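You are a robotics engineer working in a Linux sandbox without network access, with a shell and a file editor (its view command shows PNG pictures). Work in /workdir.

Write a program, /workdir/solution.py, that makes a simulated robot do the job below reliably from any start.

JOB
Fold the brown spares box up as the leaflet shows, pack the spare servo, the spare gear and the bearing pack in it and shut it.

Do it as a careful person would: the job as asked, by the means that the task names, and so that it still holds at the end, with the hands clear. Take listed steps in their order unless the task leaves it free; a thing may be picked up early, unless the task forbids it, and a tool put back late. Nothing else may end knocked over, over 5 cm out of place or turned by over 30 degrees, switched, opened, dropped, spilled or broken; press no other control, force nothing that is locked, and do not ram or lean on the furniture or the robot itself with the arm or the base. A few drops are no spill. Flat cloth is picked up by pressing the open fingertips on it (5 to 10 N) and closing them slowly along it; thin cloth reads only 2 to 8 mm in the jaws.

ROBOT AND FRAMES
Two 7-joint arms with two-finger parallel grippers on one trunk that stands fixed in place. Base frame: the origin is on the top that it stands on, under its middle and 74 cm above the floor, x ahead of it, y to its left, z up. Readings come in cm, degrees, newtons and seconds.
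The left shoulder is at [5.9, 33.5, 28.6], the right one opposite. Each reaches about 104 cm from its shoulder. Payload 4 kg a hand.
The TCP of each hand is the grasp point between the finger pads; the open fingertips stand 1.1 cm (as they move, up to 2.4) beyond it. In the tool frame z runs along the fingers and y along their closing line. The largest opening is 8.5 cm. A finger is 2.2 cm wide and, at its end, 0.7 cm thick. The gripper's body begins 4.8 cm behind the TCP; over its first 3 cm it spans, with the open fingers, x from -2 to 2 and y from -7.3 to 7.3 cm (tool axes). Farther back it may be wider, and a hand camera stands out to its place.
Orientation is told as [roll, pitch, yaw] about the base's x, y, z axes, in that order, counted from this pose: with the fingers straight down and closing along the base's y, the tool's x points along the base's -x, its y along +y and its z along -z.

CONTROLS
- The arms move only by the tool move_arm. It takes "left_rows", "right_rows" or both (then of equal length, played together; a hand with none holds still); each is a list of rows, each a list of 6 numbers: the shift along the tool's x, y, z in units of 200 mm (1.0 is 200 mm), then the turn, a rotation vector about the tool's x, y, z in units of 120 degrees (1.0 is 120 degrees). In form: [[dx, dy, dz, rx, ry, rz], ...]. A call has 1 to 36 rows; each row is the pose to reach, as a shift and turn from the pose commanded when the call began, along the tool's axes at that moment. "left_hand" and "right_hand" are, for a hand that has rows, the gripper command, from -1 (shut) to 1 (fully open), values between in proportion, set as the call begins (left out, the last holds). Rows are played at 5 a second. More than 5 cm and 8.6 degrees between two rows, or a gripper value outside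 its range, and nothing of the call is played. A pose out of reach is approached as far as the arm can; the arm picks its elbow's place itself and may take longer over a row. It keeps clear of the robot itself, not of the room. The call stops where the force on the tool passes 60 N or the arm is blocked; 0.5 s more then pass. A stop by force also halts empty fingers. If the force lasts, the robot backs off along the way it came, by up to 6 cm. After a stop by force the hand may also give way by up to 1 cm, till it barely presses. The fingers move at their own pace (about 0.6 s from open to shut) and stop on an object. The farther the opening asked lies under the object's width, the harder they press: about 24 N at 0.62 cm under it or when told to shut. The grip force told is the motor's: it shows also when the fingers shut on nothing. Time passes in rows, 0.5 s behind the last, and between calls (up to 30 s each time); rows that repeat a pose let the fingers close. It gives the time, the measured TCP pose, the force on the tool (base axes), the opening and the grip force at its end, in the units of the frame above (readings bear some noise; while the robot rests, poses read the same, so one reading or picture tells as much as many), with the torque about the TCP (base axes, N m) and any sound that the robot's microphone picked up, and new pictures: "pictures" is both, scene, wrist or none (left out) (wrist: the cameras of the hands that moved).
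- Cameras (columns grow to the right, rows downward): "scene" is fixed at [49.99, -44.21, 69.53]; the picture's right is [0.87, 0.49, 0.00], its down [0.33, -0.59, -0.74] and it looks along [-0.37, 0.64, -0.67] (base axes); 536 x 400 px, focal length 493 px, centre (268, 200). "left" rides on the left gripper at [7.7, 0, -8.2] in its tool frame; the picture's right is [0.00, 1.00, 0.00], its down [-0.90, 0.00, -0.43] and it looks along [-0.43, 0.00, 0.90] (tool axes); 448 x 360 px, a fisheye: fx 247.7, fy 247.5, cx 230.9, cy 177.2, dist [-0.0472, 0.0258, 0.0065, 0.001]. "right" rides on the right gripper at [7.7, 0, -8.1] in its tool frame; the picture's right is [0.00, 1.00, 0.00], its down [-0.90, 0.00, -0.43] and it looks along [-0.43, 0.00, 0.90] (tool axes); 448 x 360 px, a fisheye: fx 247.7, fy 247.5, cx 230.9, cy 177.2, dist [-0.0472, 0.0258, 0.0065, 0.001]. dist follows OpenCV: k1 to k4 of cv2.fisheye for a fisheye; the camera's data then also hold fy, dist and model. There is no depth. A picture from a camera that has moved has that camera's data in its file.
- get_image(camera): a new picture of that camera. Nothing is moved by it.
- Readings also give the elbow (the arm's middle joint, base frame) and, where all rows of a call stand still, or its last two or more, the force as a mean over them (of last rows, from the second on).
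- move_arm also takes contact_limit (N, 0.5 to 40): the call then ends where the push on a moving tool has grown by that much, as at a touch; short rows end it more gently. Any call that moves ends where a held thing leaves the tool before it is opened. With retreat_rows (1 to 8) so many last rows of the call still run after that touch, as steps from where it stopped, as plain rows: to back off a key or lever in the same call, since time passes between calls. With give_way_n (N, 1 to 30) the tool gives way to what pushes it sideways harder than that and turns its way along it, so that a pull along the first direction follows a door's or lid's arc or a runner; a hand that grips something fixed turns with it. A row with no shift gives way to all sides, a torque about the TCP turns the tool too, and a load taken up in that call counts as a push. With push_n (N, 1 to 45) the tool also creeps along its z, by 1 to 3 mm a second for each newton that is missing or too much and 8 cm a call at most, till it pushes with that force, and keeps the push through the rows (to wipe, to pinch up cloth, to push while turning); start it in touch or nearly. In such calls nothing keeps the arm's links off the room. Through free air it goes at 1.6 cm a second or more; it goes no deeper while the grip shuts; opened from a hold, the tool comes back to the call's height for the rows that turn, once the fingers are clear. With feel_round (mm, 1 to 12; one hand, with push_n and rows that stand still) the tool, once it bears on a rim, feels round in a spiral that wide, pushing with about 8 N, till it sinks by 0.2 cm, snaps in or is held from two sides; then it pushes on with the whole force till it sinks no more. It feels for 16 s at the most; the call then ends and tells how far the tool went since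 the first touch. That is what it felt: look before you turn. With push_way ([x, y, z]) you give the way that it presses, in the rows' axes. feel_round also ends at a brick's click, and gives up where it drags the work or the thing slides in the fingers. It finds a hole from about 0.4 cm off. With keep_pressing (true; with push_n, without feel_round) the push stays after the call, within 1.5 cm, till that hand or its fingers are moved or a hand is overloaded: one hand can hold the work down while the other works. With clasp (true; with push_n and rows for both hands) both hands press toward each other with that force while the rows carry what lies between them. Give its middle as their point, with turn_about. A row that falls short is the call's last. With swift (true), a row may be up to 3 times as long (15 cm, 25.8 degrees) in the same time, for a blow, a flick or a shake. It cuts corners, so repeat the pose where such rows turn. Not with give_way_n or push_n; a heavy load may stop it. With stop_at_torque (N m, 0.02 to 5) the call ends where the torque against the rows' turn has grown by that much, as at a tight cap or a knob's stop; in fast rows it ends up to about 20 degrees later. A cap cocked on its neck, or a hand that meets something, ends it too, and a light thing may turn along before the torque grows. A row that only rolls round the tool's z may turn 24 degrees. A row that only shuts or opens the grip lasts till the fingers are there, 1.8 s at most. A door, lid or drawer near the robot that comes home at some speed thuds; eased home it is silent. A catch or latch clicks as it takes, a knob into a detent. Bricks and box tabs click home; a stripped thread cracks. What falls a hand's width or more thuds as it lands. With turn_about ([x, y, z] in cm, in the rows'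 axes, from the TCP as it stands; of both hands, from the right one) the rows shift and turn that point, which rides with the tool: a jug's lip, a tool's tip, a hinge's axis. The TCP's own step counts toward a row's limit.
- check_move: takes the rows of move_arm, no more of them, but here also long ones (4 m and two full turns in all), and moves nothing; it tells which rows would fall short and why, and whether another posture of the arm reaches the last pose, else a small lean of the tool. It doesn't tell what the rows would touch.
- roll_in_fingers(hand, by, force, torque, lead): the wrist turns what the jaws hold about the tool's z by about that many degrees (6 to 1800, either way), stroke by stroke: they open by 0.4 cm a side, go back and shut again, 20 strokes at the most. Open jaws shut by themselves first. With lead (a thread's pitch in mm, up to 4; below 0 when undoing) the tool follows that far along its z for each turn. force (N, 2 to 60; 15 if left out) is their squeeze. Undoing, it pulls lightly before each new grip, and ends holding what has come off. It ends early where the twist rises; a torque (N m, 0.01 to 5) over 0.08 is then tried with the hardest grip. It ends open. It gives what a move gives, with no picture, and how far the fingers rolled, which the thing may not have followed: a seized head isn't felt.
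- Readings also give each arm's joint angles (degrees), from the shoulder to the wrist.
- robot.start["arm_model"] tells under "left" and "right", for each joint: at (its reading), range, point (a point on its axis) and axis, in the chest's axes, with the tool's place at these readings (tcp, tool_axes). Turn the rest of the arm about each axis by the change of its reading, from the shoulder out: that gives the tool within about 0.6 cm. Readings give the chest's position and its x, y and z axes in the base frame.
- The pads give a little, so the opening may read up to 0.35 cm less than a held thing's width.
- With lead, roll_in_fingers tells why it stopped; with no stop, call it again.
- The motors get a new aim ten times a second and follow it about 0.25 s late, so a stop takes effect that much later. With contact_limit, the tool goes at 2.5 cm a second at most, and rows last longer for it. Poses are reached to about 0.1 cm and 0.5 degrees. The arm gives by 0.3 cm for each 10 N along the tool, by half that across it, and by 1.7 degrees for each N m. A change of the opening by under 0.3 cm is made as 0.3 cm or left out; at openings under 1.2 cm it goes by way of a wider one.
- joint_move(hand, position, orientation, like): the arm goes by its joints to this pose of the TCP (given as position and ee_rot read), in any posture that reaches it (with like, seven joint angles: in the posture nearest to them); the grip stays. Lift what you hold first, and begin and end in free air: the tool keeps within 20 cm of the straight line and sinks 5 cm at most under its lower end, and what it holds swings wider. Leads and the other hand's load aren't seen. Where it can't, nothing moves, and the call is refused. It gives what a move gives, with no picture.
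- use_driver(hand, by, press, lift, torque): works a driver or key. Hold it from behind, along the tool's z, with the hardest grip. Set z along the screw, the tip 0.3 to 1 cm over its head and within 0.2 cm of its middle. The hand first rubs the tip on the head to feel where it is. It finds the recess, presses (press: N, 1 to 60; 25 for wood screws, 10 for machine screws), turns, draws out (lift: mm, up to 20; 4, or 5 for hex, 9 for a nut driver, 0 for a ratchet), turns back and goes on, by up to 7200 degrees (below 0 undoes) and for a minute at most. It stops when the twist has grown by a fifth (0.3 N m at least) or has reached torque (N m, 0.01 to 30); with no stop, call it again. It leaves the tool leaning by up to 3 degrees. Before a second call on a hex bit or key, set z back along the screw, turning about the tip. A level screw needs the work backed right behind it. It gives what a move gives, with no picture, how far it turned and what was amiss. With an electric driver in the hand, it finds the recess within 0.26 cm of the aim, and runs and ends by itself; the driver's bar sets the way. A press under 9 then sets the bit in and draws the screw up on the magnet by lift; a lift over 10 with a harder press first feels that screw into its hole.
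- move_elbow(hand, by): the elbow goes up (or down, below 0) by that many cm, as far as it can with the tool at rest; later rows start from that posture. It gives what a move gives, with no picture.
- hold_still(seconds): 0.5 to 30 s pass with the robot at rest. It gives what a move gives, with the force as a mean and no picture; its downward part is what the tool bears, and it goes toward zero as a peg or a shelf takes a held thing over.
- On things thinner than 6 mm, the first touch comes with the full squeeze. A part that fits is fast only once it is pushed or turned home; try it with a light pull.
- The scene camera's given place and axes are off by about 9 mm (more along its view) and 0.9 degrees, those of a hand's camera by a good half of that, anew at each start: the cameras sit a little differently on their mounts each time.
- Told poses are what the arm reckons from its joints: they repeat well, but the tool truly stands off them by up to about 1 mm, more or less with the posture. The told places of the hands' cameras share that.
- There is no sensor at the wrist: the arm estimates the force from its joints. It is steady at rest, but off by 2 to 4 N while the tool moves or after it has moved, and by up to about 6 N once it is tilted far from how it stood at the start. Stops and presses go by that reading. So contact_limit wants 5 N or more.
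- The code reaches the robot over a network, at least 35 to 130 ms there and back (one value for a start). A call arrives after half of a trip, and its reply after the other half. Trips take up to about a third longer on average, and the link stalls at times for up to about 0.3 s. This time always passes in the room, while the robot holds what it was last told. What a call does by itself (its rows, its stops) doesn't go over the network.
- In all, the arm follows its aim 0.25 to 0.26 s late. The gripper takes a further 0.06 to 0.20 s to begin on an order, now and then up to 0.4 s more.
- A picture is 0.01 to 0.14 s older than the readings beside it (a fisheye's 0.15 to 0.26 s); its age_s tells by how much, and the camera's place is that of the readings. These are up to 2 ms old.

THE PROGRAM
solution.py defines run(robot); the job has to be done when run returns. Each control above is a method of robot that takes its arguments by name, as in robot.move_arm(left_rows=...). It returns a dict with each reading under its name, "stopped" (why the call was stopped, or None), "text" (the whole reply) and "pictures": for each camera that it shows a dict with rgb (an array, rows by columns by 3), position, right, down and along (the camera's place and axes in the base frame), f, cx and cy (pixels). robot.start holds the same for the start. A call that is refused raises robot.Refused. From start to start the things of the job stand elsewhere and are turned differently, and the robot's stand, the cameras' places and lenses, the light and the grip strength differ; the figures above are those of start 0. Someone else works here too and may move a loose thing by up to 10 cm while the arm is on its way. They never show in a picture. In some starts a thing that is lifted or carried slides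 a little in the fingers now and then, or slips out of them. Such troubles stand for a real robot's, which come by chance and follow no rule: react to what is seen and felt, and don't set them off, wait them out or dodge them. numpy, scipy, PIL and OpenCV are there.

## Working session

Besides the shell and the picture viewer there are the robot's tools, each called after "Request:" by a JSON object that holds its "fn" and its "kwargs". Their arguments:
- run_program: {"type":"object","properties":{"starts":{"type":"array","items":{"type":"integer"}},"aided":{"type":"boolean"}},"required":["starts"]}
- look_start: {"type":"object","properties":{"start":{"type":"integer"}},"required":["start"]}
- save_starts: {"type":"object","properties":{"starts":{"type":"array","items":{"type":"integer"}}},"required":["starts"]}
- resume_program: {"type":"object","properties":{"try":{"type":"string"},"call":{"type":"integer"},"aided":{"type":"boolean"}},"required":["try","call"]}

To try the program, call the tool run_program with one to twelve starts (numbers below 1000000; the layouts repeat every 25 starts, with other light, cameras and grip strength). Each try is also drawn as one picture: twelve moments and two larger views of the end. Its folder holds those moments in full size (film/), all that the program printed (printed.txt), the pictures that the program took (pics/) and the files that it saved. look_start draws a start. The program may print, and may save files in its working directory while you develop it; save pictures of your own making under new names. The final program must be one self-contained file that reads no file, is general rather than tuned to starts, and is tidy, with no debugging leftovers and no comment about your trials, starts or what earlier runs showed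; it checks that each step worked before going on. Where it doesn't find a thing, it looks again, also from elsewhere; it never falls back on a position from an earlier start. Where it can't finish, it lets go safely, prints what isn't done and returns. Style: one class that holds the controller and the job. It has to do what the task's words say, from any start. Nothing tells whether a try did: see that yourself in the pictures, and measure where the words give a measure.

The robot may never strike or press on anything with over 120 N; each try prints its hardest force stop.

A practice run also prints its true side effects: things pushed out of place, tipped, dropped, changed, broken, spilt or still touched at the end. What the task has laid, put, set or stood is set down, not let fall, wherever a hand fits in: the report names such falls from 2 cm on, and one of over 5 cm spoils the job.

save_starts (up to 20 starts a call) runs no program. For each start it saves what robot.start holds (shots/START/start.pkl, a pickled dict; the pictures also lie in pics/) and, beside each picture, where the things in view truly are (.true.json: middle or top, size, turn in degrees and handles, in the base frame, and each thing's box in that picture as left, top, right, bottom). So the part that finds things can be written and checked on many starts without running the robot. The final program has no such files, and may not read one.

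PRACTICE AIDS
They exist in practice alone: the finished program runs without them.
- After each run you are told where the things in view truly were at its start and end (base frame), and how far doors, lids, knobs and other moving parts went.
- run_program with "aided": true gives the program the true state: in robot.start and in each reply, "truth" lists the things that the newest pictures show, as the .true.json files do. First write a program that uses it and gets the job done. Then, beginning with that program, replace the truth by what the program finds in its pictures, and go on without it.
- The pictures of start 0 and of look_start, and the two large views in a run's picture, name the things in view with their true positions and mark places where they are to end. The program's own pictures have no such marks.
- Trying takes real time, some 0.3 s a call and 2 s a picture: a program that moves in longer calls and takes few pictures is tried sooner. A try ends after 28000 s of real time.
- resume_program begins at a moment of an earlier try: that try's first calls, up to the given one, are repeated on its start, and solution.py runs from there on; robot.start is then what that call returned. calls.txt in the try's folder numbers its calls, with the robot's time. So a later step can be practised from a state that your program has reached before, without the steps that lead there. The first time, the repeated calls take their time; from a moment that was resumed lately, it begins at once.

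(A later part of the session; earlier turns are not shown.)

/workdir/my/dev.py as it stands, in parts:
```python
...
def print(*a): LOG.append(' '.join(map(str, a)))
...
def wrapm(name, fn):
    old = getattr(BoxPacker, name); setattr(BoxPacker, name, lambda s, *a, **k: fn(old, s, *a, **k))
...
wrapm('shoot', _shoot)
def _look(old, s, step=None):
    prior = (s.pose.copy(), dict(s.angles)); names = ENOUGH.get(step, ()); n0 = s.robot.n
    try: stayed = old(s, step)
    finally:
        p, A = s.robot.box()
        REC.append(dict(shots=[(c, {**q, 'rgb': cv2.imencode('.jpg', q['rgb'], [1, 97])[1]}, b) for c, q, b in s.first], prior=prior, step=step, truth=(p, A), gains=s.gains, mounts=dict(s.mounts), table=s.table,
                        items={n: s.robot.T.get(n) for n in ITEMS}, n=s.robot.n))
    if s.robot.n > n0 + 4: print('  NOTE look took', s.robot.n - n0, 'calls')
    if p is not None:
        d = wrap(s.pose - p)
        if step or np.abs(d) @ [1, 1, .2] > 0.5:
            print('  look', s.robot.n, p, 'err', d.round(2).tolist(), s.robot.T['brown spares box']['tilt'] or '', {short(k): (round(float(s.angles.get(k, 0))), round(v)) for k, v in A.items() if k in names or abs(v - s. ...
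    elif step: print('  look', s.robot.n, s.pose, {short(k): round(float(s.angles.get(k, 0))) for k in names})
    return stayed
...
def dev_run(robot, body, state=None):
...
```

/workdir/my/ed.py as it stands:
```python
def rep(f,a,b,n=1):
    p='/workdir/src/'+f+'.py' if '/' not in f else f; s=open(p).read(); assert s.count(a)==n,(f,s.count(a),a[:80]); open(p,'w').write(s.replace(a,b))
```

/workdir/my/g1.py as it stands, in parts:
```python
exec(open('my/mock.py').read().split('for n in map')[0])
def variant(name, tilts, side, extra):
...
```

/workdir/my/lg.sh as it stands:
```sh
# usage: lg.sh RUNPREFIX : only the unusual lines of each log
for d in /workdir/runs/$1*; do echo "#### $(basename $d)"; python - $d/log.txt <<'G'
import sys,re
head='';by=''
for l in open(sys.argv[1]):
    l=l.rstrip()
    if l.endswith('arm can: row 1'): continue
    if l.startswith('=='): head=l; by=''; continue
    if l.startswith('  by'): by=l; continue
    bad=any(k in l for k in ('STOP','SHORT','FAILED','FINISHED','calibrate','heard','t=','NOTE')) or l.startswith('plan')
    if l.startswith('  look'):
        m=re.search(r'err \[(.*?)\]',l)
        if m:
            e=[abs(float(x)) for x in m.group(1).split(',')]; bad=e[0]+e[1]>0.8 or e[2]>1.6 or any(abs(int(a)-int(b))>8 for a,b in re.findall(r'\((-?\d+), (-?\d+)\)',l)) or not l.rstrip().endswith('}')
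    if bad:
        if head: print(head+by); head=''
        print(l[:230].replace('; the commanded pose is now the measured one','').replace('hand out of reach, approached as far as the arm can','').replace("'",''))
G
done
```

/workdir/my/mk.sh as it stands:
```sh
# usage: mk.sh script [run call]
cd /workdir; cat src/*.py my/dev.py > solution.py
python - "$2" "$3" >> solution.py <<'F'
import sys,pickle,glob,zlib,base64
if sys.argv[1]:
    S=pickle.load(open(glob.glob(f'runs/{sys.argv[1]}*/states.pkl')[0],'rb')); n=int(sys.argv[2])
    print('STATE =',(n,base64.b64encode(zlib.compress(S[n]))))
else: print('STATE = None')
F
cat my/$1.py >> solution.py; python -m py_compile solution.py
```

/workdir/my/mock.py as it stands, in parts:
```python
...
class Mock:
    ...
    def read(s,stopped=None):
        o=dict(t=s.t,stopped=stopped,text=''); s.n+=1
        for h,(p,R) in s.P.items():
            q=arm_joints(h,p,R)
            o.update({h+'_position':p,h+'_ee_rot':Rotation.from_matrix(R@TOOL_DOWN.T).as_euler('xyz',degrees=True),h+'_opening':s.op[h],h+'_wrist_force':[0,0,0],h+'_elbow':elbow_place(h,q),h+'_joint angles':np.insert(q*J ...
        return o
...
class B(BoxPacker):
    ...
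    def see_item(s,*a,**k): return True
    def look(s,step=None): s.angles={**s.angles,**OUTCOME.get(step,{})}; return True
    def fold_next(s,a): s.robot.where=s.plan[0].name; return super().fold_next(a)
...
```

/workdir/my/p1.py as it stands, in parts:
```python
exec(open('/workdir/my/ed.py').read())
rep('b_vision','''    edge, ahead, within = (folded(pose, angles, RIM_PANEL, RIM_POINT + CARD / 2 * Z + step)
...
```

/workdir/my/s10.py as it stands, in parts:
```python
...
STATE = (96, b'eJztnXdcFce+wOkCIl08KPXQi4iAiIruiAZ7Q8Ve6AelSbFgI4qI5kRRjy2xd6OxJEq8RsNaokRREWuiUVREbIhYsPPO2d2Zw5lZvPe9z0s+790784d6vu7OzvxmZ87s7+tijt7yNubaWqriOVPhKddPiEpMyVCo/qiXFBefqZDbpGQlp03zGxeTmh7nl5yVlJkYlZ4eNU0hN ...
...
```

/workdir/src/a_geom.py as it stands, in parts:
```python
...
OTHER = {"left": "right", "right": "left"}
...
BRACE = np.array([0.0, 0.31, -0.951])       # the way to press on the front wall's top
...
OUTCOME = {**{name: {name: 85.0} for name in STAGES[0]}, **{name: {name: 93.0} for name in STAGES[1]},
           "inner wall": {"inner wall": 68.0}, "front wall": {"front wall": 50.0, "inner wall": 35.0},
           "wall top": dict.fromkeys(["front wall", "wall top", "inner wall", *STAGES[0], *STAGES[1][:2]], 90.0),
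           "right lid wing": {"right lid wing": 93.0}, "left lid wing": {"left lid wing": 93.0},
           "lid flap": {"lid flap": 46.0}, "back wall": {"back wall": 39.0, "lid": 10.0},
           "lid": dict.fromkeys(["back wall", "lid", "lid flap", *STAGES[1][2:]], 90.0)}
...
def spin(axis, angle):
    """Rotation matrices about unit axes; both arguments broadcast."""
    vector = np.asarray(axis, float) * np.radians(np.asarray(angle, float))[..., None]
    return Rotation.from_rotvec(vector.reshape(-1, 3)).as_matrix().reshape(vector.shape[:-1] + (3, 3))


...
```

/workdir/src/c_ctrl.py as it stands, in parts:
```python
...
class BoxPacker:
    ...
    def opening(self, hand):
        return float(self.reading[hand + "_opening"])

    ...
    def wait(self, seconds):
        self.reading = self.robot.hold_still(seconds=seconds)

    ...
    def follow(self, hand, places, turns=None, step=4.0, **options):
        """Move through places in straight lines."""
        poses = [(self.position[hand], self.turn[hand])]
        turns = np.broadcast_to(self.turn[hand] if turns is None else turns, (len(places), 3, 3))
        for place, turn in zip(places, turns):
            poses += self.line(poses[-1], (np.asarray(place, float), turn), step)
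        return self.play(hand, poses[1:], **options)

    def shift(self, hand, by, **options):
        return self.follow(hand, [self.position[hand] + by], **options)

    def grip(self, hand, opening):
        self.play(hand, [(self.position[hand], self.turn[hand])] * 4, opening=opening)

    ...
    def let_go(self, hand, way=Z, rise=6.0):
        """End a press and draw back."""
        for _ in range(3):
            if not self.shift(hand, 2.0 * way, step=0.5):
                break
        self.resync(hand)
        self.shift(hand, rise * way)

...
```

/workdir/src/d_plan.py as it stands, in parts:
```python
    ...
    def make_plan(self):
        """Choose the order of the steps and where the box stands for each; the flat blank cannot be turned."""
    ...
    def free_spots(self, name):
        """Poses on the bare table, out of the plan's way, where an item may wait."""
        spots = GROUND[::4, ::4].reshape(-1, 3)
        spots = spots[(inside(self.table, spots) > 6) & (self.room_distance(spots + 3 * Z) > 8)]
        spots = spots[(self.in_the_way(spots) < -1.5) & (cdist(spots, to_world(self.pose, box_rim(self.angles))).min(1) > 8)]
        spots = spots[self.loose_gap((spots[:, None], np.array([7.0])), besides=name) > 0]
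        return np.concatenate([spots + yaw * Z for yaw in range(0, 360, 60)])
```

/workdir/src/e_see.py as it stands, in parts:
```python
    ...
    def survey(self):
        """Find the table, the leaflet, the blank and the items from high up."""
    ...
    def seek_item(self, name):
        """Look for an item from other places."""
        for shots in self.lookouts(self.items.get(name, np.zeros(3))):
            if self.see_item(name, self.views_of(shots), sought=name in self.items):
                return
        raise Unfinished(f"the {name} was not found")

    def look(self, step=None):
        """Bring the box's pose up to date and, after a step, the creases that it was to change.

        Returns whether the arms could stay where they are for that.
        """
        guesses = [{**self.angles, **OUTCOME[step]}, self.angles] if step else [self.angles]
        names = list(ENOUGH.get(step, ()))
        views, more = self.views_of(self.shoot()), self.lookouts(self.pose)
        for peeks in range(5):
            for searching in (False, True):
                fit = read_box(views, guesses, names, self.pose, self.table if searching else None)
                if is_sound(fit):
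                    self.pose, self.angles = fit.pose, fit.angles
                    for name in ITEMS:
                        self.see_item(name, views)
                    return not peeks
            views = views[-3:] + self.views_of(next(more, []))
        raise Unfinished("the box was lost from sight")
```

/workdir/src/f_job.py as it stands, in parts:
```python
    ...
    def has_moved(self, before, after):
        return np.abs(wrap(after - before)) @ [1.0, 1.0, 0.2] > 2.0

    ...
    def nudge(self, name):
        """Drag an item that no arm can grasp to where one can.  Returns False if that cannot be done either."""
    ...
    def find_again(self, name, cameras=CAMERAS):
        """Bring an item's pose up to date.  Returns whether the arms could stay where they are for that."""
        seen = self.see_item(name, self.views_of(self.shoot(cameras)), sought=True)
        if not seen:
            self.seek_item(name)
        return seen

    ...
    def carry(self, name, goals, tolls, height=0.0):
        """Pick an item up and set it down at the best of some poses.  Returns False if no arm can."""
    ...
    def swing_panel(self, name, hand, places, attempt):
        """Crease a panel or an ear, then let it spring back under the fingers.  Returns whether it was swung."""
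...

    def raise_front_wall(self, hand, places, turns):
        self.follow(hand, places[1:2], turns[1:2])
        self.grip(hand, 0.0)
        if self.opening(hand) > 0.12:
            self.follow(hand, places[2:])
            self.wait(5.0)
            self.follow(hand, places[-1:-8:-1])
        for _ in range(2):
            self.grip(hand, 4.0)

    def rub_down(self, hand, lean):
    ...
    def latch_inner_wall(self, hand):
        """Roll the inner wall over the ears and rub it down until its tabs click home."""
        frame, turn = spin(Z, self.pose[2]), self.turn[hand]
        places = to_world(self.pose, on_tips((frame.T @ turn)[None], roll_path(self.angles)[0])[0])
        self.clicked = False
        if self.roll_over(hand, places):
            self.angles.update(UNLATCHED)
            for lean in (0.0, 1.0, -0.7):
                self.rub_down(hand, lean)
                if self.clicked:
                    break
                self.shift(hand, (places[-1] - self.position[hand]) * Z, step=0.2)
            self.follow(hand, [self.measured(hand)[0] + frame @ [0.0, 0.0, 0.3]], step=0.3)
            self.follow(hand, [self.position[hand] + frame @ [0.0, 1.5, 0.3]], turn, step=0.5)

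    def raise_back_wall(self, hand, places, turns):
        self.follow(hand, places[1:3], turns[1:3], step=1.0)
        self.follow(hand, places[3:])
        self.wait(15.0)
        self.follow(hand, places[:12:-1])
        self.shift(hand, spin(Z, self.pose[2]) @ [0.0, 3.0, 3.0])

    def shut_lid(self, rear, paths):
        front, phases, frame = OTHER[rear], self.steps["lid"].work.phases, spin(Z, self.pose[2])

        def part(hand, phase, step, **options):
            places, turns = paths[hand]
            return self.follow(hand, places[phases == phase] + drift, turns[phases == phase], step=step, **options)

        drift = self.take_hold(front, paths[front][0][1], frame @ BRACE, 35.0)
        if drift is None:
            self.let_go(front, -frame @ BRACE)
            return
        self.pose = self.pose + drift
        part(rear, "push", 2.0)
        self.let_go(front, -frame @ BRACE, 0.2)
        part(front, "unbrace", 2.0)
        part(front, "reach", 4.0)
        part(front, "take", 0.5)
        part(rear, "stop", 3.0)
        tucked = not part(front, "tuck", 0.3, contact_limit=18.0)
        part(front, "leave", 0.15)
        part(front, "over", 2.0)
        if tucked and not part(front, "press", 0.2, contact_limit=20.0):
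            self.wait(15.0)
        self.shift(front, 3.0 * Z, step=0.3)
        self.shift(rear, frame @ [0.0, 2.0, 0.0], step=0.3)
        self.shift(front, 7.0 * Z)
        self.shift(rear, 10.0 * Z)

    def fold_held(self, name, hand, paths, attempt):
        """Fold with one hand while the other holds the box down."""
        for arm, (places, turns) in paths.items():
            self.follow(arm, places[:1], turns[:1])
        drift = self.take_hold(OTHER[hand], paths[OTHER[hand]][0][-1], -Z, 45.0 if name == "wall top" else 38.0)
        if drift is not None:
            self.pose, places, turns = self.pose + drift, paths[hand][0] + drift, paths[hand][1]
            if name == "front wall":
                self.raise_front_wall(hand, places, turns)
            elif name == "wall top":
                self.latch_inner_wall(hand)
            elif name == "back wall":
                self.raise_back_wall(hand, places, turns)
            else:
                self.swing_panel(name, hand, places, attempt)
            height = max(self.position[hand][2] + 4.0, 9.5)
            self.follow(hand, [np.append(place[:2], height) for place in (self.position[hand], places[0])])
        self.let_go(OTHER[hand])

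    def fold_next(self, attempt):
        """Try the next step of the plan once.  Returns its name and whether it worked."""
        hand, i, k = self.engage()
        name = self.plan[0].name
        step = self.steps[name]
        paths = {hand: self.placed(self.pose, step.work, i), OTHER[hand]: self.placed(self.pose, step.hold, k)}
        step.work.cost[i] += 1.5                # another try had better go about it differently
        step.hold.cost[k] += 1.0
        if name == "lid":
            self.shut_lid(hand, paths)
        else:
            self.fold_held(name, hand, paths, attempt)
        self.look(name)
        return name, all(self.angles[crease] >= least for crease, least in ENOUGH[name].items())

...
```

```bash
cd /workdir && python - <<'E'
exec(open('/workdir/my/ed.py').read())
rep('f_job','''    def raise_front_wall(self, hand, places, turns):
        self.follow(hand, places[1:2], turns[1:2])
        self.grip(hand, 0.0)
        if self.opening(hand) > 0.12:
            self.follow(hand, places[2:])
            self.wait(5.0)
            self.follow(hand, places[-1:-8:-1])
        for _ in range(2):
            self.grip(hand, 4.0)
''','''    def raise_front_wall(self, hand, places):
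        """Swing the front wall up by the inner wall.  Returns whether the fingers had hold of that."""
        if self.follow(hand, places[1:2], contact_limit=12.0):
            return False
        self.grip(hand, 0.0)
        pinched = self.opening(hand) > 0.12
        if pinched:
            self.follow(hand, places[2:])
            self.wait(5.0)
            self.follow(hand, places[-1:-8:-1])
        for _ in range(2):
            self.grip(hand, 4.0)
        return pinched
''')
rep('f_job','''        """Roll the inner wall over the ears and rub it down until its tabs click home."""''','''        """Roll the inner wall over the ears and rub it down.  Returns whether its tabs clicked home."""''')
rep('f_job','''            self.follow(hand, [self.position[hand] + frame @ [0.0, 1.5, 0.3]], turn, step=0.5)

    def raise_back_wall(self, hand, places, turns):
        self.follow(hand, places[1:3], turns[1:3], step=1.0)
        self.follow(hand, places[3:])
        self.wait(15.0)
        self.follow(hand, places[:12:-1])
        self.shift(hand, spin(Z, self.pose[2]) @ [0.0, 3.0, 3.0])

    def shut_lid(self, rear, paths):
''','''            self.follow(hand, [self.position[hand] + frame @ [0.0, 1.5, 0.3]], turn, step=0.5)
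        return self.clicked

    def raise_back_wall(self, hand, places):
        """Swing the back wall up with the lid.  Returns whether the hand went all the way."""
        stopped = self.follow(hand, places[1:3], step=1.0) or self.follow(hand, places[3:])
        if not stopped:
            self.wait(15.0)
            self.follow(hand, places[:12:-1])
        self.shift(hand, spin(Z, self.pose[2]) @ [0.0, 3.0, 3.0])
        return not stopped

    def shut_lid(self, rear, paths):
        """Shut the lid with both hands.  Returns whether its flap went in and it went down."""
''')
rep('f_job','''            self.let_go(front, -frame @ BRACE)
            return
''','''            self.let_go(front, -frame @ BRACE)
            return False
''')
rep('f_job','''        if tucked and not part(front, "press", 0.2, contact_limit=20.0):
            self.wait(15.0)
''','''        shut = tucked and not part(front, "press", 0.2, contact_limit=20.0)
        if shut:
            self.wait(15.0)
''')
rep('f_job','''        self.shift(rear, 10.0 * Z)
''','''        self.shift(rear, 10.0 * Z)
        return shut
''')
rep('f_job','''        """Fold with one hand while the other holds the box down."""''','''        """Fold with one hand while the other holds the box down.  Returns whether the stroke went through."""''')
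rep('f_job','''        if drift is not None:
            self.pose, places, turns = self.pose + drift, paths[hand][0] + drift, paths[hand][1]
            if name == "front wall":
                self.raise_front_wall(hand, places, turns)
            elif name == "wall top":
                self.latch_inner_wall(hand)
            elif name == "back wall":
                self.raise_back_wall(hand, places, turns)
            else:
                self.swing_panel(name, hand, places, attempt)
''','''        through = False
        if drift is not None:
            self.pose, places = self.pose + drift, paths[hand][0] + drift
            if name == "front wall":
                through = self.raise_front_wall(hand, places)
            elif name == "wall top":
                through = self.latch_inner_wall(hand)
            elif name == "back wall":
                through = self.raise_back_wall(hand, places)
            else:
                through = self.swing_panel(name, hand, places, attempt)
''')
rep('f_job','''        self.let_go(OTHER[hand])

''','''        self.let_go(OTHER[hand])
        return through

''')
rep('f_job','''        if name == "lid":
            self.shut_lid(hand, paths)
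        else:
            self.fold_held(name, hand, paths, attempt)
        self.look(name)
''','''        self.look(name, self.shut_lid(hand, paths) if name == "lid" else self.fold_held(name, hand, paths, attempt))
''')
rep('e_see','''    def look(self, step=None):
        """Bring the box's pose up to date and, after a step, the creases that it was to change.
''','''    def look(self, step=None, likely=True):
        """Bring the box's pose up to date and, after a step that is likely to have worked or not, its creases.
''')
rep('e_see','''[{**self.angles, **OUTCOME[step]}, self.angles] if step''','''[{**self.angles, **OUTCOME[step]}, self.angles][::1 if likely else -1] if step''')
s=open('my/dev.py').read()
s=s.replace("def _look(old, s, step=None):","def _look(old, s, step=None, likely=True):").replace("try: stayed = old(s, step)","try: stayed = old(s, step, likely)")
s=s.replace("    if s.robot.n > n0 + 4: print(","    if not likely: print('  NOTE unlikely')\n    if s.has_moved(prior[0], s.pose): print('  NOTE box moved', s.robot.n, prior[0], s.pose)\n    if s.robot.n > n0 + 4: print(")
s+='''def _hover(old, s, name, *a):
    p = s.items[name]; r = old(s, name, *a)
    if not r: print('  NOTE hover', s.robot.n, name, p, s.items[name])
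    return r
wrapm('hover', _hover)
'''
open('my/dev.py','w').write(s)
s=open('my/mock.py').read()
s=s.replace("def look(s,step=None)","def look(s,step=None,likely=True)")
open('my/mock.py','w').write(s)
E
sh my/mk.sh jv; (timeout 550 python my/mock.py 11 15 2>&1 | grep -v rub_down | tail -8 | cut -c1-250) & (timeout 550 python my/mock.py 17 20 2>&1 | grep -v rub_down | tail -8 | cut -c1-250); wait
```

```text
Traceback (most recent call last):
  File "/workdir/my/mock.py", line 63, in <module>
    m=Mock(n); b=B(m); m.b=b; m.where=''; m.ncal=0; b.w=W[n]; b.parks=b.tows=0; b.log=''; t0=time.time()
                                                        ~^^^
KeyError: 17
11 ok t=925 calls=459 cpu=23 parks=12 tows=7 cal=7  servo[32. 42.]->l[54. 66.] gear[22. 40.]->r[ 54. -34.] pack[ 13. -22.]->r[ 22. -26.] servo[54. 66.]->l[22. 31.] gear[ 54. -34.]->r[28. 34.] pack[ 22. -26.]->l[30. 28.]
Traceback (most recent call last):
  File "/workdir/my/mock.py", line 63, in <module>
    m=Mock(n); b=B(m); m.b=b; m.where=''; m.ncal=0; b.w=W[n]; b.parks=b.tows=0; b.log=''; t0=time.time()
                                                        ~^^^
KeyError: 15
```

Request:
{"fn": "run_program", "kwargs": {"starts": [45,11,15,17,18,19], "aided": true}}

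```text
start 45: the program ran to its end; ended at 1400 s after 794 calls; force stops 0; side effects: none; picture: runs/093_start45/film.png
truly, at the start (base frame, cm): brown spares box middle [12.4, -14.9, 0.2], turned 177.0 degrees; spare servo middle [15.3, 21.7, 1.0], turned 127.0 degrees; brown spares box inside top [12.4, -15.1, 0.3], turned 177.0 degrees; spare gear middle [1.0, 9.4, 1.0], turned 35.0 degrees; bearing pack middle [16.9, -56.8, 1.1], turned 1.0 degrees; box leaflet middle [41.6, -22.0, 13.3], turned -103.0 degrees; brown spares box left front ear middle [25.1, -5.4, 0.2], turned to -0.0 degrees (shut 90.0, open 0.0); brown spares box left side middle [24.5, -15.6, 0.2], turned to 0.0 degrees (shut 90.0, open 0.0); brown spares box left back ear middle [23.9, -25.6, 0.2], turned to 0.0 degrees (shut 90.0, open 0.0); brown spares box left lid wing middle [22.3, -35.5, 0.2], turned to 0.0 degrees (shut 90.0, open 0.0); brown spares box front wall middle [13.0, -4.9, 0.2], turned to -0.0 degrees (shut 90.0, open 0.0); brown spares box wall top middle [13.2, -2.2, 0.2], turned to -0.0 degrees (shut 90.0, open 0.0); brown spares box inner wall middle [13.3, 0.5, 0.2], turned to 0.0 degrees (shut 90.0, open 0.0); brown spares box back wall middle [11.9, -25.0, 0.2], turned to -0.0 degrees (shut 90.0, open 0.0); brown spares box lid flap middle [10.8, -43.6, 0.2], turned to 0.0 degrees (shut 90.0, open 0.0)
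truly, at the end (base frame, cm): brown spares box middle [36.6, 33.1, 0.2], turned 177.0 degrees; brown spares box inside top [36.6, 32.9, 0.3], turned 177.0 degrees; box leaflet middle [41.6, -22.0, 13.3], turned -103.0 degrees
truly, parts that move: brown spares box left front ear turns from 90 (shut) to 0 (open) degrees: -0 at the start, -10.5 to 156.8 on the way, 89.6 at the end; brown spares box left side turns from 90 (shut) to 0 (open) degrees: 0 at the start, 0 to 139.6 on the way, 89.6 at the end; brown spares box left back ear turns from 90 (shut) to 0 (open) degrees: 0 at the start, -10.5 to 156.5 on the way, 89.4 at the end; brown spares box left lid wing turns from 90 (shut) to 0 (open) degrees: 0 at the start, 0 to 159.6 on the way, 94.7 at the end; brown spares box front wall turns from 90 (shut) to 0 (open) degrees: -0 at the start, -0 to 91.2 on the way, 89.4 at the end; brown spares box wall top turns from 90 (shut) to 0 (open) degrees: -0 at the start, -0 to 89.9 on the way, 87.1 at the end; brown spares box inner wall turns from 90 (shut) to 0 (open) degrees: 0 at the start, 0 to 123.4 on the way, 92.4 at the end; brown spares box back wall turns from 90 (shut) to 0 (open) degrees: -0 at the start, -0.2 to 90.6 on the way, 87.5 at the end
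FINISHED

start 11: the program ran to its end; ended at 1454 s after 825 calls; force stops 0; side effects: none; picture: runs/093_start11/film.png
truly, at the start (base frame, cm): brown spares box middle [8.7, 15.9, 0.2], turned -171.0 degrees; spare servo middle [32.1, 42.4, 1.0], turned 49.0 degrees; brown spares box inside top [8.7, 15.7, 0.3], turned -171.0 degrees; spare gear middle [22.0, 40.2, 1.0], turned 1.0 degrees; bearing pack middle [13.0, -21.7, 1.1], turned 163.0 degrees; box leaflet middle [43.5, 1.6, 13.3], turned -103.0 degrees; brown spares box left lid wing middle [22.7, -2.1, 0.2], turned to 0.0 degrees (shut 90.0, open 0.0); brown spares box left back ear middle [22.1, 7.8, 0.2], turned to 0.0 degrees (shut 90.0, open 0.0); brown spares box left side middle [20.6, 17.7, 0.2], turned to 0.0 degrees (shut 90.0, open 0.0); brown spares box lid middle [11.7, -3.5, 0.2], turned to 0.0 degrees (shut 90.0, open 0.0); brown spares box lid flap middle [13.1, -12.5, 0.2], turned to 0.0 degrees (shut 90.0, open 0.0); brown spares box back wall middle [10.3, 5.9, 0.2], turned to -0.0 degrees (shut 90.0, open 0.0)
truly, at the end (base frame, cm): brown spares box inside top [26.7, 31.1, 0.3], turned -21.0 degrees; box leaflet middle [43.5, 1.6, 13.3], turned -103.0 degrees
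truly, parts that move: brown spares box left lid wing turns from 90 (shut) to 0 (open) degrees: 0 at the start, 0 to 156.7 on the way, 93 at the end; brown spares box left back ear turns from 90 (shut) to 0 (open) degrees: 0 at the start, -8.9 to 144.9 on the way, 89.4 at the end; brown spares box left side turns from 90 (shut) to 0 (open) degrees: 0 at the start, 0 to 138.8 on the way, 89.6 at the end; brown spares box lid turns from 90 (shut) to 0 (open) degrees: 0 at the start, -0.4 to 94.4 on the way, 94.4 at the end; brown spares box lid flap turns from 90 (shut) to 0 (open) degrees: 0 at the start, 0 to 101.5 on the way, 85.2 at the end; brown spares box back wall turns from 90 (shut) to 0 (open) degrees: -0 at the start, -0.4 to 90.5 on the way, 87.5 at the end; brown spares box left front ear turns from 90 (shut) to 0 (open) degrees: -0 at the start, -8.9 to 157.9 on the way, 89.6 at the end; brown spares box inner wall turns from 90 (shut) to 0 (open) degrees: 0 at the start, 0 to 125.1 on the way, 99.9 at the end
FINISHED

start 15: the program ran to its end; ended at 1270 s after 717 calls; force stops 0; side effects: none; picture: runs/093_start15/film.png
truly, at the start (base frame, cm): brown spares box middle [17.2, -12.7, 0.2], turned 21.0 degrees; spare servo middle [17.1, -41.4, 1.0], turned 6.0 degrees; brown spares box inside top [17.2, -12.5, 0.3], turned 21.0 degrees; spare gear middle [24.8, -49.9, 1.0], turned 98.0 degrees; bearing pack middle [24.4, 26.4, 1.1], turned 161.0 degrees; brown spares box right side middle [28.5, -8.4, 0.2], turned to 0.0 degrees (shut 90.0, open 0.0); brown spares box right back ear middle [24.9, 1.0, 0.2], turned to 0.0 degrees (shut 90.0, open 0.0); brown spares box right front ear middle [32.2, -17.9, 0.2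], turned to -0.0 degrees (shut 90.0, open 0.0); brown spares box right lid wing middle [20.4, 9.9, 0.2], turned to 0.0 degrees (shut 90.0, open 0.0); brown spares box back wall middle [13.6, -3.3, 0.2], turned to -0.0 degrees (shut 90.0, open 0.0); brown spares box front wall middle [20.9, -22.1, 0.2], turned to -0.0 degrees (shut 90.0, open 0.0); brown spares box wall top middle [21.8, -24.7, 0.2], turned to -0.0 degrees (shut 90.0, open 0.0); brown spares box inner wall middle [22.8, -27.2, 0.2], turned to 0.0 degrees (shut 90.0, open 0.0); brown spares box lid middle [10.2, 5.6, 0.2], turned to 0.0 degrees (shut 90.0, open 0.0); brown spares box left side middle [6.0, -17.0, 0.2], turned to 0.0 degrees (shut 90.0, open 0.0); brown spares box left back ear middle [2.4, -7.7, 0.2], turned to 0.0 degrees (shut 90.0, open 0.0)
truly, at the end (base frame, cm): 
truly, parts that move: brown spares box right side turns from 90 (shut) to 0 (open) degrees: 0 at the start, 0 to 139.8 on the way, 89.6 at the end; brown spares box right back ear turns from 90 (shut) to 0 (open) degrees: 0 at the start, -11 to 154.1 on the way, 89.4 at the end; brown spares box right front ear turns from 90 (shut) to 0 (open) degrees: -0 at the start, -11 to 159.4 on the way, 89.6 at the end; brown spares box right lid wing turns from 90 (shut) to 0 (open) degrees: 0 at the start, 0 to 162.3 on the way, 96.4 at the end; brown spares box back wall turns from 90 (shut) to 0 (open) degrees: -0 at the start, -0.2 to 90.6 on the way, 87.5 at the end; brown spares box front wall turns from 90 (shut) to 0 (open) degrees: -0 at the start, -0 to 91.3 on the way, 89.5 at the end; brown spares box wall top turns from 90 (shut) to 0 (open) degrees: -0 at the start, -1.9 to 80.7 on the way, 78.5 at the end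; brown spares box inner wall turns from 90 (shut) to 0 (open) degrees: 0 at the start, 0 to 124.9 on the way, 100.7 at the end
FINISHED

start 17: the program ran to its end; ended at 1161 s after 681 calls; force stops 0; side effects: none; picture: runs/093_start17/film.png
truly, at the start (base frame, cm): brown spares box middle [24.3, -27.3, 0.2], turned -21.0 degrees; spare servo middle [27.9, -55.9, 1.0], turned 52.0 degrees; brown spares box inside top [24.4, -27.2, 0.3], turned -21.0 degrees; spare gear middle [15.7, -67.7, 1.0], turned 92.0 degrees; bearing pack middle [15.6, 24.1, 1.1], turned 143.0 degrees; brown spares box lid flap middle [34.8, -0.6, 0.2], turned to 0.0 degrees (shut 90.0, open 0.0); brown spares box lid middle [31.5, -9.1, 0.2], turned to -0.0 degrees (shut 90.0, open 0.0); brown spares box right lid wing middle [41.9, -12.8, 0.2], turned to 0.0 degrees (shut 90.0, open 0.0); brown spares box left lid wing middle [21.3, -4.8, 0.2], turned to 0.0 degrees (shut 90.0, open 0.0); brown spares box back wall middle [28.0, -18.0, 0.2], turned to -0.0 degrees (shut 90.0, open 0.0); brown spares box right back ear middle [39.2, -22.4, 0.2], turned to 0.0 degrees (shut 90.0, open 0.0); brown spares box left back ear middle [16.8, -13.6, 0.2], turned to 0.0 degrees (shut 90.0, open 0.0); brown spares box right side middle [35.6, -31.7, 0.2], turned to 0.0 degrees (shut 90.0, open 0.0); brown spares box right front ear middle [31.8, -41.3, 0.2], turned to -0.0 degrees (shut 90.0, open 0.0); brown spares box left side middle [13.1, -22.9, 0.2], turned to 0.0 degrees (shut 90.0, open 0.0); brown spares box inner wall middle [18.7, -41.8, 0.2], turned to -0.0 degrees (shut 90.0, open 0.0)
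truly, at the end (base frame, cm): brown spares box inside top [27.6, -34.1, 0.3], turned -172.0 degrees
truly, parts that move: brown spares box lid flap turns from 90 (shut) to 0 (open) degrees: 0 at the start, 0 to 99.2 on the way, 84.6 at the end; brown spares box lid turns from 90 (shut) to 0 (open) degrees: -0 at the start, -0.2 to 94.7 on the way, 94.7 at the end; brown spares box right lid wing turns from 90 (shut) to 0 (open) degrees: 0 at the start, 0 to 156.9 on the way, 93.2 at the end; brown spares box left lid wing turns from 90 (shut) to 0 (open) degrees: 0 at the start, 0 to 159 on the way, 94.4 at the end; brown spares box back wall turns from 90 (shut) to 0 (open) degrees: -0 at the start, -0.4 to 90.7 on the way, 87.5 at the end; brown spares box right back ear turns from 90 (shut) to 0 (open) degrees: 0 at the start, -13.1 to 157.7 on the way, 89.5 at the end; brown spares box left back ear turns from 90 (shut) to 0 (open) degrees: 0 at the start, -9.7 to 158.6 on the way, 89.4 at the end; brown spares box right side turns from 90 (shut) to 0 (open) degrees: 0 at the start, 0 to 140.8 on the way, 89.6 at the end
FINISHED

start 18: the program ran to its end; ended at 1285 s after 742 calls; force stops 1, the hardest at 60 N; side effects: none; picture: runs/093_start18/film.png
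truly, at the start (base frame, cm): brown spares box middle [17.4, -12.8, 0.2], turned 167.0 degrees; spare servo middle [9.2, 10.8, 1.0], turned 89.0 degrees; brown spares box inside top [17.4, -12.9, 0.3], turned 167.0 degrees; spare gear middle [14.6, 21.1, 1.0], turned 44.0 degrees; bearing pack middle [18.1, -49.3, 1.1], turned -10.0 degrees; brown spares box left front ear middle [31.5, -5.5, 0.2], turned to -0.0 degrees (shut 90.0, open 0.0); box leaflet middle [44.4, -25.4, 13.3], turned -98.0 degrees; brown spares box left side middle [29.2, -15.5, 0.2], turned to 0.0 degrees (shut 90.0, open 0.0); brown spares box inner wall middle [20.9, 2.3, 0.2], turned to 0.0 degrees (shut 90.0, open 0.0); brown spares box wall top middle [20.3, -0.3, 0.2], turned to -0.0 degrees (shut 90.0, open 0.0); brown spares box front wall middle [19.7, -2.9, 0.2], turned to -0.0 degrees (shut 90.0, open 0.0); brown spares box left back ear middle [26.9, -25.2, 0.2], turned to 0.0 degrees (shut 90.0, open 0.0); brown spares box left lid wing middle [23.7, -34.7, 0.2], turned to 0.0 degrees (shut 90.0, open 0.0); brown spares box right front ear middle [8.0, -0.1, 0.2], turned to -0.0 degrees (shut 90.0, open 0.0); brown spares box back wall middle [15.2, -22.6, 0.2], turned to -0.0 degrees (shut 90.0, open 0.0); brown spares box right side middle [5.7, -10.0, 0.2], turned to 0.0 degrees (shut 90.0, open 0.0)
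truly, at the end (base frame, cm): brown spares box inside top [35.4, 23.0, 0.3], turned 137.0 degrees; box leaflet middle [44.4, -25.4, 13.3], turned -98.0 degrees
truly, parts that move: brown spares box left front ear turns from 90 (shut) to 0 (open) degrees: -0 at the start, -12.6 to 157.3 on the way, 89.6 at the end; brown spares box left side turns from 90 (shut) to 0 (open) degrees: 0 at the start, 0 to 140.6 on the way, 89.6 at the end; brown spares box inner wall turns from 90 (shut) to 0 (open) degrees: 0 at the start, -7.3 to 123.6 on the way, 97.6 at the end; brown spares box wall top turns from 90 (shut) to 0 (open) degrees: -0 at the start, -0 to 85.6 on the way, 82.5 at the end; brown spares box front wall turns from 90 (shut) to 0 (open) degrees: -0 at the start, -0.5 to 91.1 on the way, 89.5 at the end; brown spares box left back ear turns from 90 (shut) to 0 (open) degrees: 0 at the start, -12.6 to 158.8 on the way, 89.4 at the end; brown spares box left lid wing turns from 90 (shut) to 0 (open) degrees: 0 at the start, 0 to 157.7 on the way, 93.4 at the end; brown spares box right front ear turns from 90 (shut) to 0 (open) degrees: -0 at the start, -12.8 to 156.6 on the way, 89.6 at the end
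FINISHED

start 19: the program ran to its end; ended at 1329 s after 703 calls; force stops 0; side effects: none; picture: runs/093_start19/film.png
truly, at the start (base frame, cm): brown spares box middle [12.1, 14.6, 0.2], turned -4.0 degrees; spare servo middle [23.1, -25.3, 1.0], turned -91.0 degrees; brown spares box inside top [12.1, 14.8, 0.3], turned -4.0 degrees; spare gear middle [16.0, -18.2, 1.0], turned 5.0 degrees; bearing pack middle [30.1, 54.3, 1.1], turned -180.0 degrees; brown spares box right front ear middle [23.5, 3.6, 0.2], turned to -0.0 degrees (shut 90.0, open 0.0); brown spares box right side middle [24.1, 13.8, 0.2], turned to 0.0 degrees (shut 90.0, open 0.0); brown spares box right back ear middle [24.8, 23.8, 0.2], turned to 0.0 degrees (shut 90.0, open 0.0); brown spares box right lid wing middle [24.4, 33.8, 0.2], turned to 0.0 degrees (shut 90.0, open 0.0); brown spares box front wall middle [11.5, 4.5, 0.2], turned to -0.0 degrees (shut 90.0, open 0.0); brown spares box wall top middle [11.3, 1.8, 0.2], turned to -0.0 degrees (shut 90.0, open 0.0); brown spares box inner wall middle [11.1, -0.9, 0.2], turned to 0.0 degrees (shut 90.0, open 0.0); brown spares box back wall middle [12.7, 24.6, 0.2], turned to -0.0 degrees (shut 90.0, open 0.0); brown spares box lid flap middle [13.9, 43.3, 0.2], turned to 0.0 degrees (shut 90.0, open 0.0)
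truly, at the end (base frame, cm): brown spares box inside top [29.4, -14.3, 0.3], turned -3.0 degrees
truly, parts that move: brown spares box right front ear turns from 90 (shut) to 0 (open) degrees: -0 at the start, -14 to 156.8 on the way, 89.6 at the end; brown spares box right side turns from 90 (shut) to 0 (open) degrees: 0 at the start, 0 to 141.2 on the way, 89.6 at the end; brown spares box right back ear turns from 90 (shut) to 0 (open) degrees: 0 at the start, -13.9 to 158.2 on the way, 89.4 at the end; brown spares box right lid wing turns from 90 (shut) to 0 (open) degrees: 0 at the start, 0 to 160.4 on the way, 95.3 at the end; brown spares box front wall turns from 90 (shut) to 0 (open) degrees: -0 at the start, -0.6 to 91.1 on the way, 89.5 at the end; brown spares box wall top turns from 90 (shut) to 0 (open) degrees: -0 at the start, -2 to 90.9 on the way, 86.2 at the end; brown spares box inner wall turns from 90 (shut) to 0 (open) degrees: 0 at the start, 0 to 124.8 on the way, 93.7 at the end; brown spares box back wall turns from 90 (shut) to 0 (open) degrees: -0 at the start, -0.2 to 90.6 on the way, 87.5 at the end
FINISHED
```

```bash
cd /workdir; rm -rf my/src_093; cp -r src my/src_093; sh my/lg.sh 093 | grep -v -E "^plan|heard|FINISHED" | cut -c1-190 | head -90
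```

```text
#### 093_start11
  NOTE hover 64 bearing pack [ 13.1 -21.6 -13.2] [  3.5 -20.2 -10.1]
== 298 left back ear t=535
  look 308 [ 29.6  37.1 129. ] err [-0.54, 0.35, 0.69]  {}
  look 325 [ 29.6  37.1 129. ] err [-0.6, 0.31, 0.83]  {lbe: (91, 86)}
== 325 right back ear t=591
  look 332 [ 29.6  37.1 129. ] err [-0.61, 0.34, 1.01]  {}
== 475 wall top t=821  by right x -0.0 -1.0 0.0 z -0.4 0.0 -0.9 hold 0.0 5.9 3.0 z -0.0 -0.6 -0.8
== 595 lid flap t=1018  by left x 0.0 1.0 0.0 z 0.0 0.0 -1.0 hold 3.6 17.4 2.9 z -0.2 0.2 -0.9
  look 630 [ 23.4  21.8 -22. ] err [-0.07, -0.02, -0.3]  {lf: (49, 53), wt: (90, 81)}
== 630 left lid wing t=1062  by left x -1.0 -0.0 -0.0 z 0.0 -0.4 -0.9 hold 3.6 17.4 2.9 z -0.2 0.2 -0.9
  look 664 [ 23.8  22.1 -22. ] err [-0.19, -0.06, -0.38]  {llw: (98, 94), wt: (90, 81)}
== 664 back wall t=1126  by left x 0.0 1.0 0.0 z 0.0 0.0 -1.0 hold 2.0 -1.0 2.9 z 0.4 0.4 -0.8
  look 693 [ 23.8  22.3 -22. ] err [0.04, -0.06, -0.32]  {lid: (3, 0), bw: (36, 39), wt: (90, 81)}
== 786 lid t=1358  by left x 0.0 0.9 -0.5 z -0.0 -0.5 -0.9 hold 0.6 -4.8 7.1 z -0.3 0.5 -0.9
  look 820 [ 26.6  30.9 -21. ] err [-0.02, -0.23, -0.04]  {lid: (100, 94), lf: (49, 85), bw: (84, 88), iw: (90, 100), wt: (90, 79)}
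t=1454 calls=825 real=850
#### 093_start15
== 375 wall top t=660  by right x -0.0 -1.0 0.0 z -0.4 0.0 -0.9 hold 0.0 5.3 2.7 z -0.0 -0.3 -0.9
  look 454 [ 20.4  -3.8 -10. ] err [-0.07, 0.07, 0.06]  {rs: (82, 89), fw: (88, 90), wt: (90, 81), ls: (89, 89)}
== 454 right lid wing t=785  by left x 1.0 -0.0 0.0 z 0.0 0.0 -1.0 hold -4.4 18.0 2.9 z 0.6 -0.0 -0.8
  look 497 [ 20.3  -3.7 -10. ] err [-0.0, -0.01, 0.35]  {rlw: (94, 97), wt: (90, 80)}
== 497 lid flap t=882  by left x 0.0 1.0 -0.0 z -0.4 0.0 -0.9 hold -3.6 17.4 2.9 z 0.2 0.2 -0.9
  look 532 [ 20.3  -3.7 -10. ] err [-0.13, -0.1, -0.13]  {wt: (90, 80), lf: (46, 45)}
== 532 left lid wing t=927  by right x -1.0 0.0 0.0 z 0.0 0.2 -1.0 hold 3.6 24.6 2.9 z -0.2 -0.2 -0.9
  look 567 [20.5 -3.8 -9. ] err [-0.04, 0.03, -0.33]  {wt: (90, 80), llw: (94, 94)}
== 567 back wall t=989  by left x -0.0 -1.0 0.0 z -0.2 0.0 -1.0 hold 1.0 -1.0 2.9 z -0.4 0.4 -0.8
  look 594 [20.5 -3.7 -9. ] err [-0.29, -0.09, -1.08]  {bw: (35, 42), wt: (90, 80), lid: (10, 0)}
  look 600 [20.5 -3.7 -9. ] err [-0.49, -0.1, -1.62]  {wt: (90, 80), lid: (10, 0)}
== 677 lid t=1175  by left x 0.0 1.0 -0.3 z -0.0 -0.3 -1.0 hold 1.1 -4.8 6.9 z -0.5 0.4 -0.8
  look 712 [ 23.2 -18.6  -9. ] err [0.0, -0.04, 0.14]  {bw: (89, 88), wt: (90, 78), iw: (90, 101), lid: (89, 94)}
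t=1270 calls=717 real=803
#### 093_start17
== 374 wall top t=641  by left x -0.0 -1.0 -0.0 z 0.2 -0.0 -1.0 hold 0.0 5.9 3.0 z -0.0 -0.6 -0.8
== 642 lid t=1073  by right x 0.0 0.9 -0.5 z -0.0 -0.5 -0.9 hold -0.6 -4.8 7.1 z 0.3 0.5 -0.9
t=1161 calls=681 real=740
#### 093_start18
== 338 inner wall t=608  by left x -0.0 -1.0 0.0 z -0.2 0.0 -1.0 hold 0.6 5.1 2.9 z -0.2 -0.2 -0.9
  look 371 [ 35.6  14.3 122. ] err [-0.05, 0.01, 0.35]  {iw: (75, 60), wt: (0, 13)}
== 371 front wall t=655  by left x -1.0 0.0 0.0 z 0.0 0.0 -1.0 hold 0.0 5.4 2.6 z -0.0 -0.6 -0.8
  look 401 [ 35.7  14.3 122. ] err [-0.06, 0.13, 0.47]  {iw: (33, 23), wt: (0, 12), fw: (51, 50)}
== 401 wall top t=704
  NOTE unwind 406 right [29.6, 27.4, -61.0, 110.1, -110.2, -53.9, 175.6] [ 73.7  15.5   0.  111.4  43.6  33.1  15.6]
    449 STOP stopped in row 3 (right hand): the force on the tool passed its limit at 60 N (the readings are from after the stop); the commanded pose is now the me
== 701 lid t=1192  by right x 0.0 1.0 -0.3 z -0.0 -0.3 -1.0 hold -0.0 -4.8 7.2 z 0.0 0.5 -0.9
t=1285 calls=742 real=855
#### 093_start19
  NOTE box moved 80 [25.2 14.4 -3.6] [26.8 14.7 -4.3]
== 401 wall top t=753
  NOTE unwind 402 left [80.9, 15.5, 45.4, 115.9, 121.3, -47.5, -175.0] [ 44.4  13.    0.  114.7 -46.2  37.3  -6.5]
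== 567 back wall t=1066  by left x -0.0 -1.0 0.0 z 0.0 0.0 -1.0 hold -2.0 -1.0 2.9 z -0.4 0.4 -0.8
  look 597 [ 29.4 -14.3  -3. ] err [0.18, 0.03, 0.21]  {bw: (32, 40), lid: (12, 0)}
== 666 lid t=1235  by left x 0.0 1.0 -0.3 z -0.0 -0.3 -1.0 hold 0.6 -4.8 7.1 z -0.3 0.5 -0.9
t=1329 calls=703 real=820
#### 093_start45
    20 STOP stopped in row 7 (left hand): the held thing left the tool
== 268 right back ear t=472  by right x -0.0 -1.0 0.3 z -0.0 -0.3 -1.0 hold -4.6 2.4 2.9 z 0.2 0.2 -0.9
  look 296 [ 30.9  15.  132. ] err [-0.52, 0.3, 1.4]  {rbe: (94, 91)}
== 411 wall top t=728  by right x -0.0 -1.0 -0.0 z 0.2 -0.0 -1.0 hold 0.0 5.9 3.0 z -0.0 -0.6 -0.8
== 593 back wall t=1036  by right x -0.0 -1.0 0.0 z 0.0 0.0 -1.0 hold -2.0 -1.0 2.9 z -0.4 0.4 -0.8
  look 620 [ 36.6  33.2 163. ] err [0.22, -0.03, -0.25]  {bw: (-7, 9), lf: (43, 55), lid: (20, -2)}
  FAILED back wall
== 620 back wall t=1094  by right x -0.0 -1.0 0.0 z 0.0 0.0 -1.0 hold -2.0 -1.0 2.9 z -0.4 0.4 -0.8
  look 647 [ 36.7  33.2 163. ] err [0.09, -0.19, 0.0]  {bw: (34, 39), lf: (43, 55), lid: (8, 0)}
== 755 lid t=1305  by right x 0.0 0.9 -0.5 z -0.0 -0.5 -0.9 hold -0.0 -4.8 7.2 z 0.0 0.5 -0.9
t=1400 calls=794 real=848
```

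```bash
cd /workdir && sed -n '/^== 338/,/^== 4[6-9][0-9]/p' runs/093_start18/log.txt | cut -c1-200; sed -n '/^== 5[0-9][0-9] .*wing/,/^== 647/p' runs/093_start45/log.txt | cut -c1-200 | tail -22; grep -h roll runs/093*/log.txt; sed -n 600,620p runs/093_start45/calls.txt | tr '\n' ';'
```

```text
== 338 inner wall t=608
  by left x -0.0 -1.0 0.0 z -0.2 0.0 -1.0 hold 0.6 5.1 2.9 z -0.2 -0.2 -0.9
  hold [0.01, -0.03] [-9.8 12.6 37.9] 
  edge True 0.14 lag 0.82 z 0.04 F 13.3 -0.3 
  look 371 [ 35.6  14.3 122. ] err [-0.05, 0.01, 0.35]  {'iw': (75, 60), 'wt': (0, 13)}
== 371 front wall t=655
  by left x -1.0 0.0 0.0 z 0.0 0.0 -1.0 hold 0.0 5.4 2.6 z -0.0 -0.6 -0.8
  hold [0.03, -0.06] [-9.1 11.8 37.5] 
  look 401 [ 35.7  14.3 122. ] err [-0.06, 0.13, 0.47]  {'iw': (33, 23), 'wt': (0, 12), 'fw': (51, 50)}
== 401 wall top t=704
  NOTE unwind 406 right [29.6, 27.4, -61.0, 110.1, -110.2, -53.9, 175.6] [ 73.7  15.5   0.  111.4  43.6  33.1  15.6]
  by right x -0.0 -1.0 -0.0 z 0.2 -0.0 -1.0 hold 0.0 5.9 3.0 z -0.0 -0.6 -0.8
  hold [-0.01, 0.03] [ 7.4  2.4 45. ] 
  roll True peak 11 
    446 heard: click, click
    449 STOP stopped in row 3 (right hand): the force on the tool passed its limit at 60 N (the readings are from after the stop); the commanded pose is now the me
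  look 458 [ 36.2  14.6 123. ] err [0.05, -0.08, 0.14]  {'ls': (90, 89), 'fw': (88, 89), 'rs': (89, 89)}
== 458 left lid wing t=802
  by right x 1.0 -0.0 0.0 z 0.0 0.0 -1.0 hold 3.0 16.6 3.0 z 0.0 0.6 -0.8
  hold [0.03, -0.02] [ 2.  -1.8 39.5] 
  edge True -0.13 lag 0.77 z 0.01 F 20.0 7.5 
  look 493 [ 36.2  14.5 122. ] err [-0.03, -0.09, 0.35]  {'llw': (98, 94)}
== 493 right lid wing t=876
  by right x -0.0 -1.0 0.0 z 0.0 0.0 -1.0 hold -2.0 -1.0 2.9 z -0.4 0.4 -0.8
  hold [0.03, 0.01] [ 2.1 -3.2 37.8] 
  look 620 [ 36.6  33.2 163. ] err [0.22, -0.03, -0.25]  {'bw': (-7, 9), 'lf': (43, 55), 'lid': (20, -2)}
  FAILED back wall
== 620 back wall t=1094
  by right x -0.0 -1.0 0.0 z 0.0 0.0 -1.0 hold -2.0 -1.0 2.9 z -0.4 0.4 -0.8
  hold [0.03, -0.01] [ 2.4 -2.8 39.1] 
  look 647 [ 36.7  33.2 163. ] err [0.09, -0.19, 0.0]  {'bw': (34, 39), 'lf': (43, 55), 'lid': (8, 0)}
  tow 665 [ 37.  33. 163.] -> [ 36.6  32.9 177.2] goal [ 37.  33. 177.]
== 665 pack spare servo
  carry 688 spare servo [  54.    6. -119.] -> [  41.3   33.9 -144.5] True ([41.6, 34.3, 1.3], 0)
== 688 pack spare gear
  carry 707 spare gear [ 26. -50.   0.] -> [ 18.4 -50.    0. ] True ([18.4, -50.1, 1.0], 0)
  carry 731 spare gear [ 18. -50.   0.] -> [36.9 29.7  0. ] True ([36.5, 29.8, 1.3], 0)
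== 731 pack bearing pack
  carry 755 bearing pack [ 17. -57.   1.] -> [ 31.5  35.2 -28.7] True ([31.7, 34.9, 1.4], 0)
== 755 lid t=1305
  by right x 0.0 0.9 -0.5 z -0.0 -0.5 -0.9 hold -0.0 -4.8 7.2 z 0.0 0.5 -0.9
  hold [0.0, 0.11] [ 3.4 -5.3 35.6] 
  look 789 [ 36.6  33.1 177. ] err [0.23, -0.05, 0.53]  {'bw': (87, 88), 'lid': (90, 95)}
FINISHED
t=1400 calls=794 real=848
  roll True peak 8 
  roll True peak 16 
  roll True peak 23 
  roll True peak 11 
  roll True peak 12 
  roll True peak 16 
600 1051.7 s hold_still;601 1051.8 s get_image;602 1052.0 s get_image;603 1052.1 s get_image;604 1053.2 s move_arm;605 1054.0 s move_arm;606 1055.2 s move_arm;607 1057.6 s move_arm;608 1059.9 s move_arm;609 1062.5 s move_arm;610 1068.4 s move_arm;611 1084.0 s hold_still;612 1087.7 s move_arm;613 1088.8 s move_arm;614 1090.1 s move_arm;615 1091.5 s move_arm;616 1092.5 s move_arm;617 1093.6 s hold_still;618 1093.7 s get_image;619 1093.9 s get_image;620 1094.0 s get_image;
```

```bash
cd /workdir && python - <<'E'
exec(open('/workdir/my/ed.py').read())
rep('e_see','sought=name in self.items','sought=True')
E
cat > my/y3.py <<'E'
def body(s):
    s.survey(); print('items', s.items); s.make_plan()
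    name = 'spare servo'
    for _ in range(4):
        spots = s.free_spots(name)
        if s.carry(name, spots, 0.1 * np.linalg.norm(spots[:, :2] - s.items[name][:2], axis=-1)):
            if np.linalg.norm(s.items[name][:2] - [7, 25]) > 14: break
        elif not s.nudge(name): break
def run(robot):
    dev_run(robot, body, STATE); _print(*[l[:220] for l in LOG], sep='\n')
E
sh my/mk.sh y3
```

```text
(no output)
```

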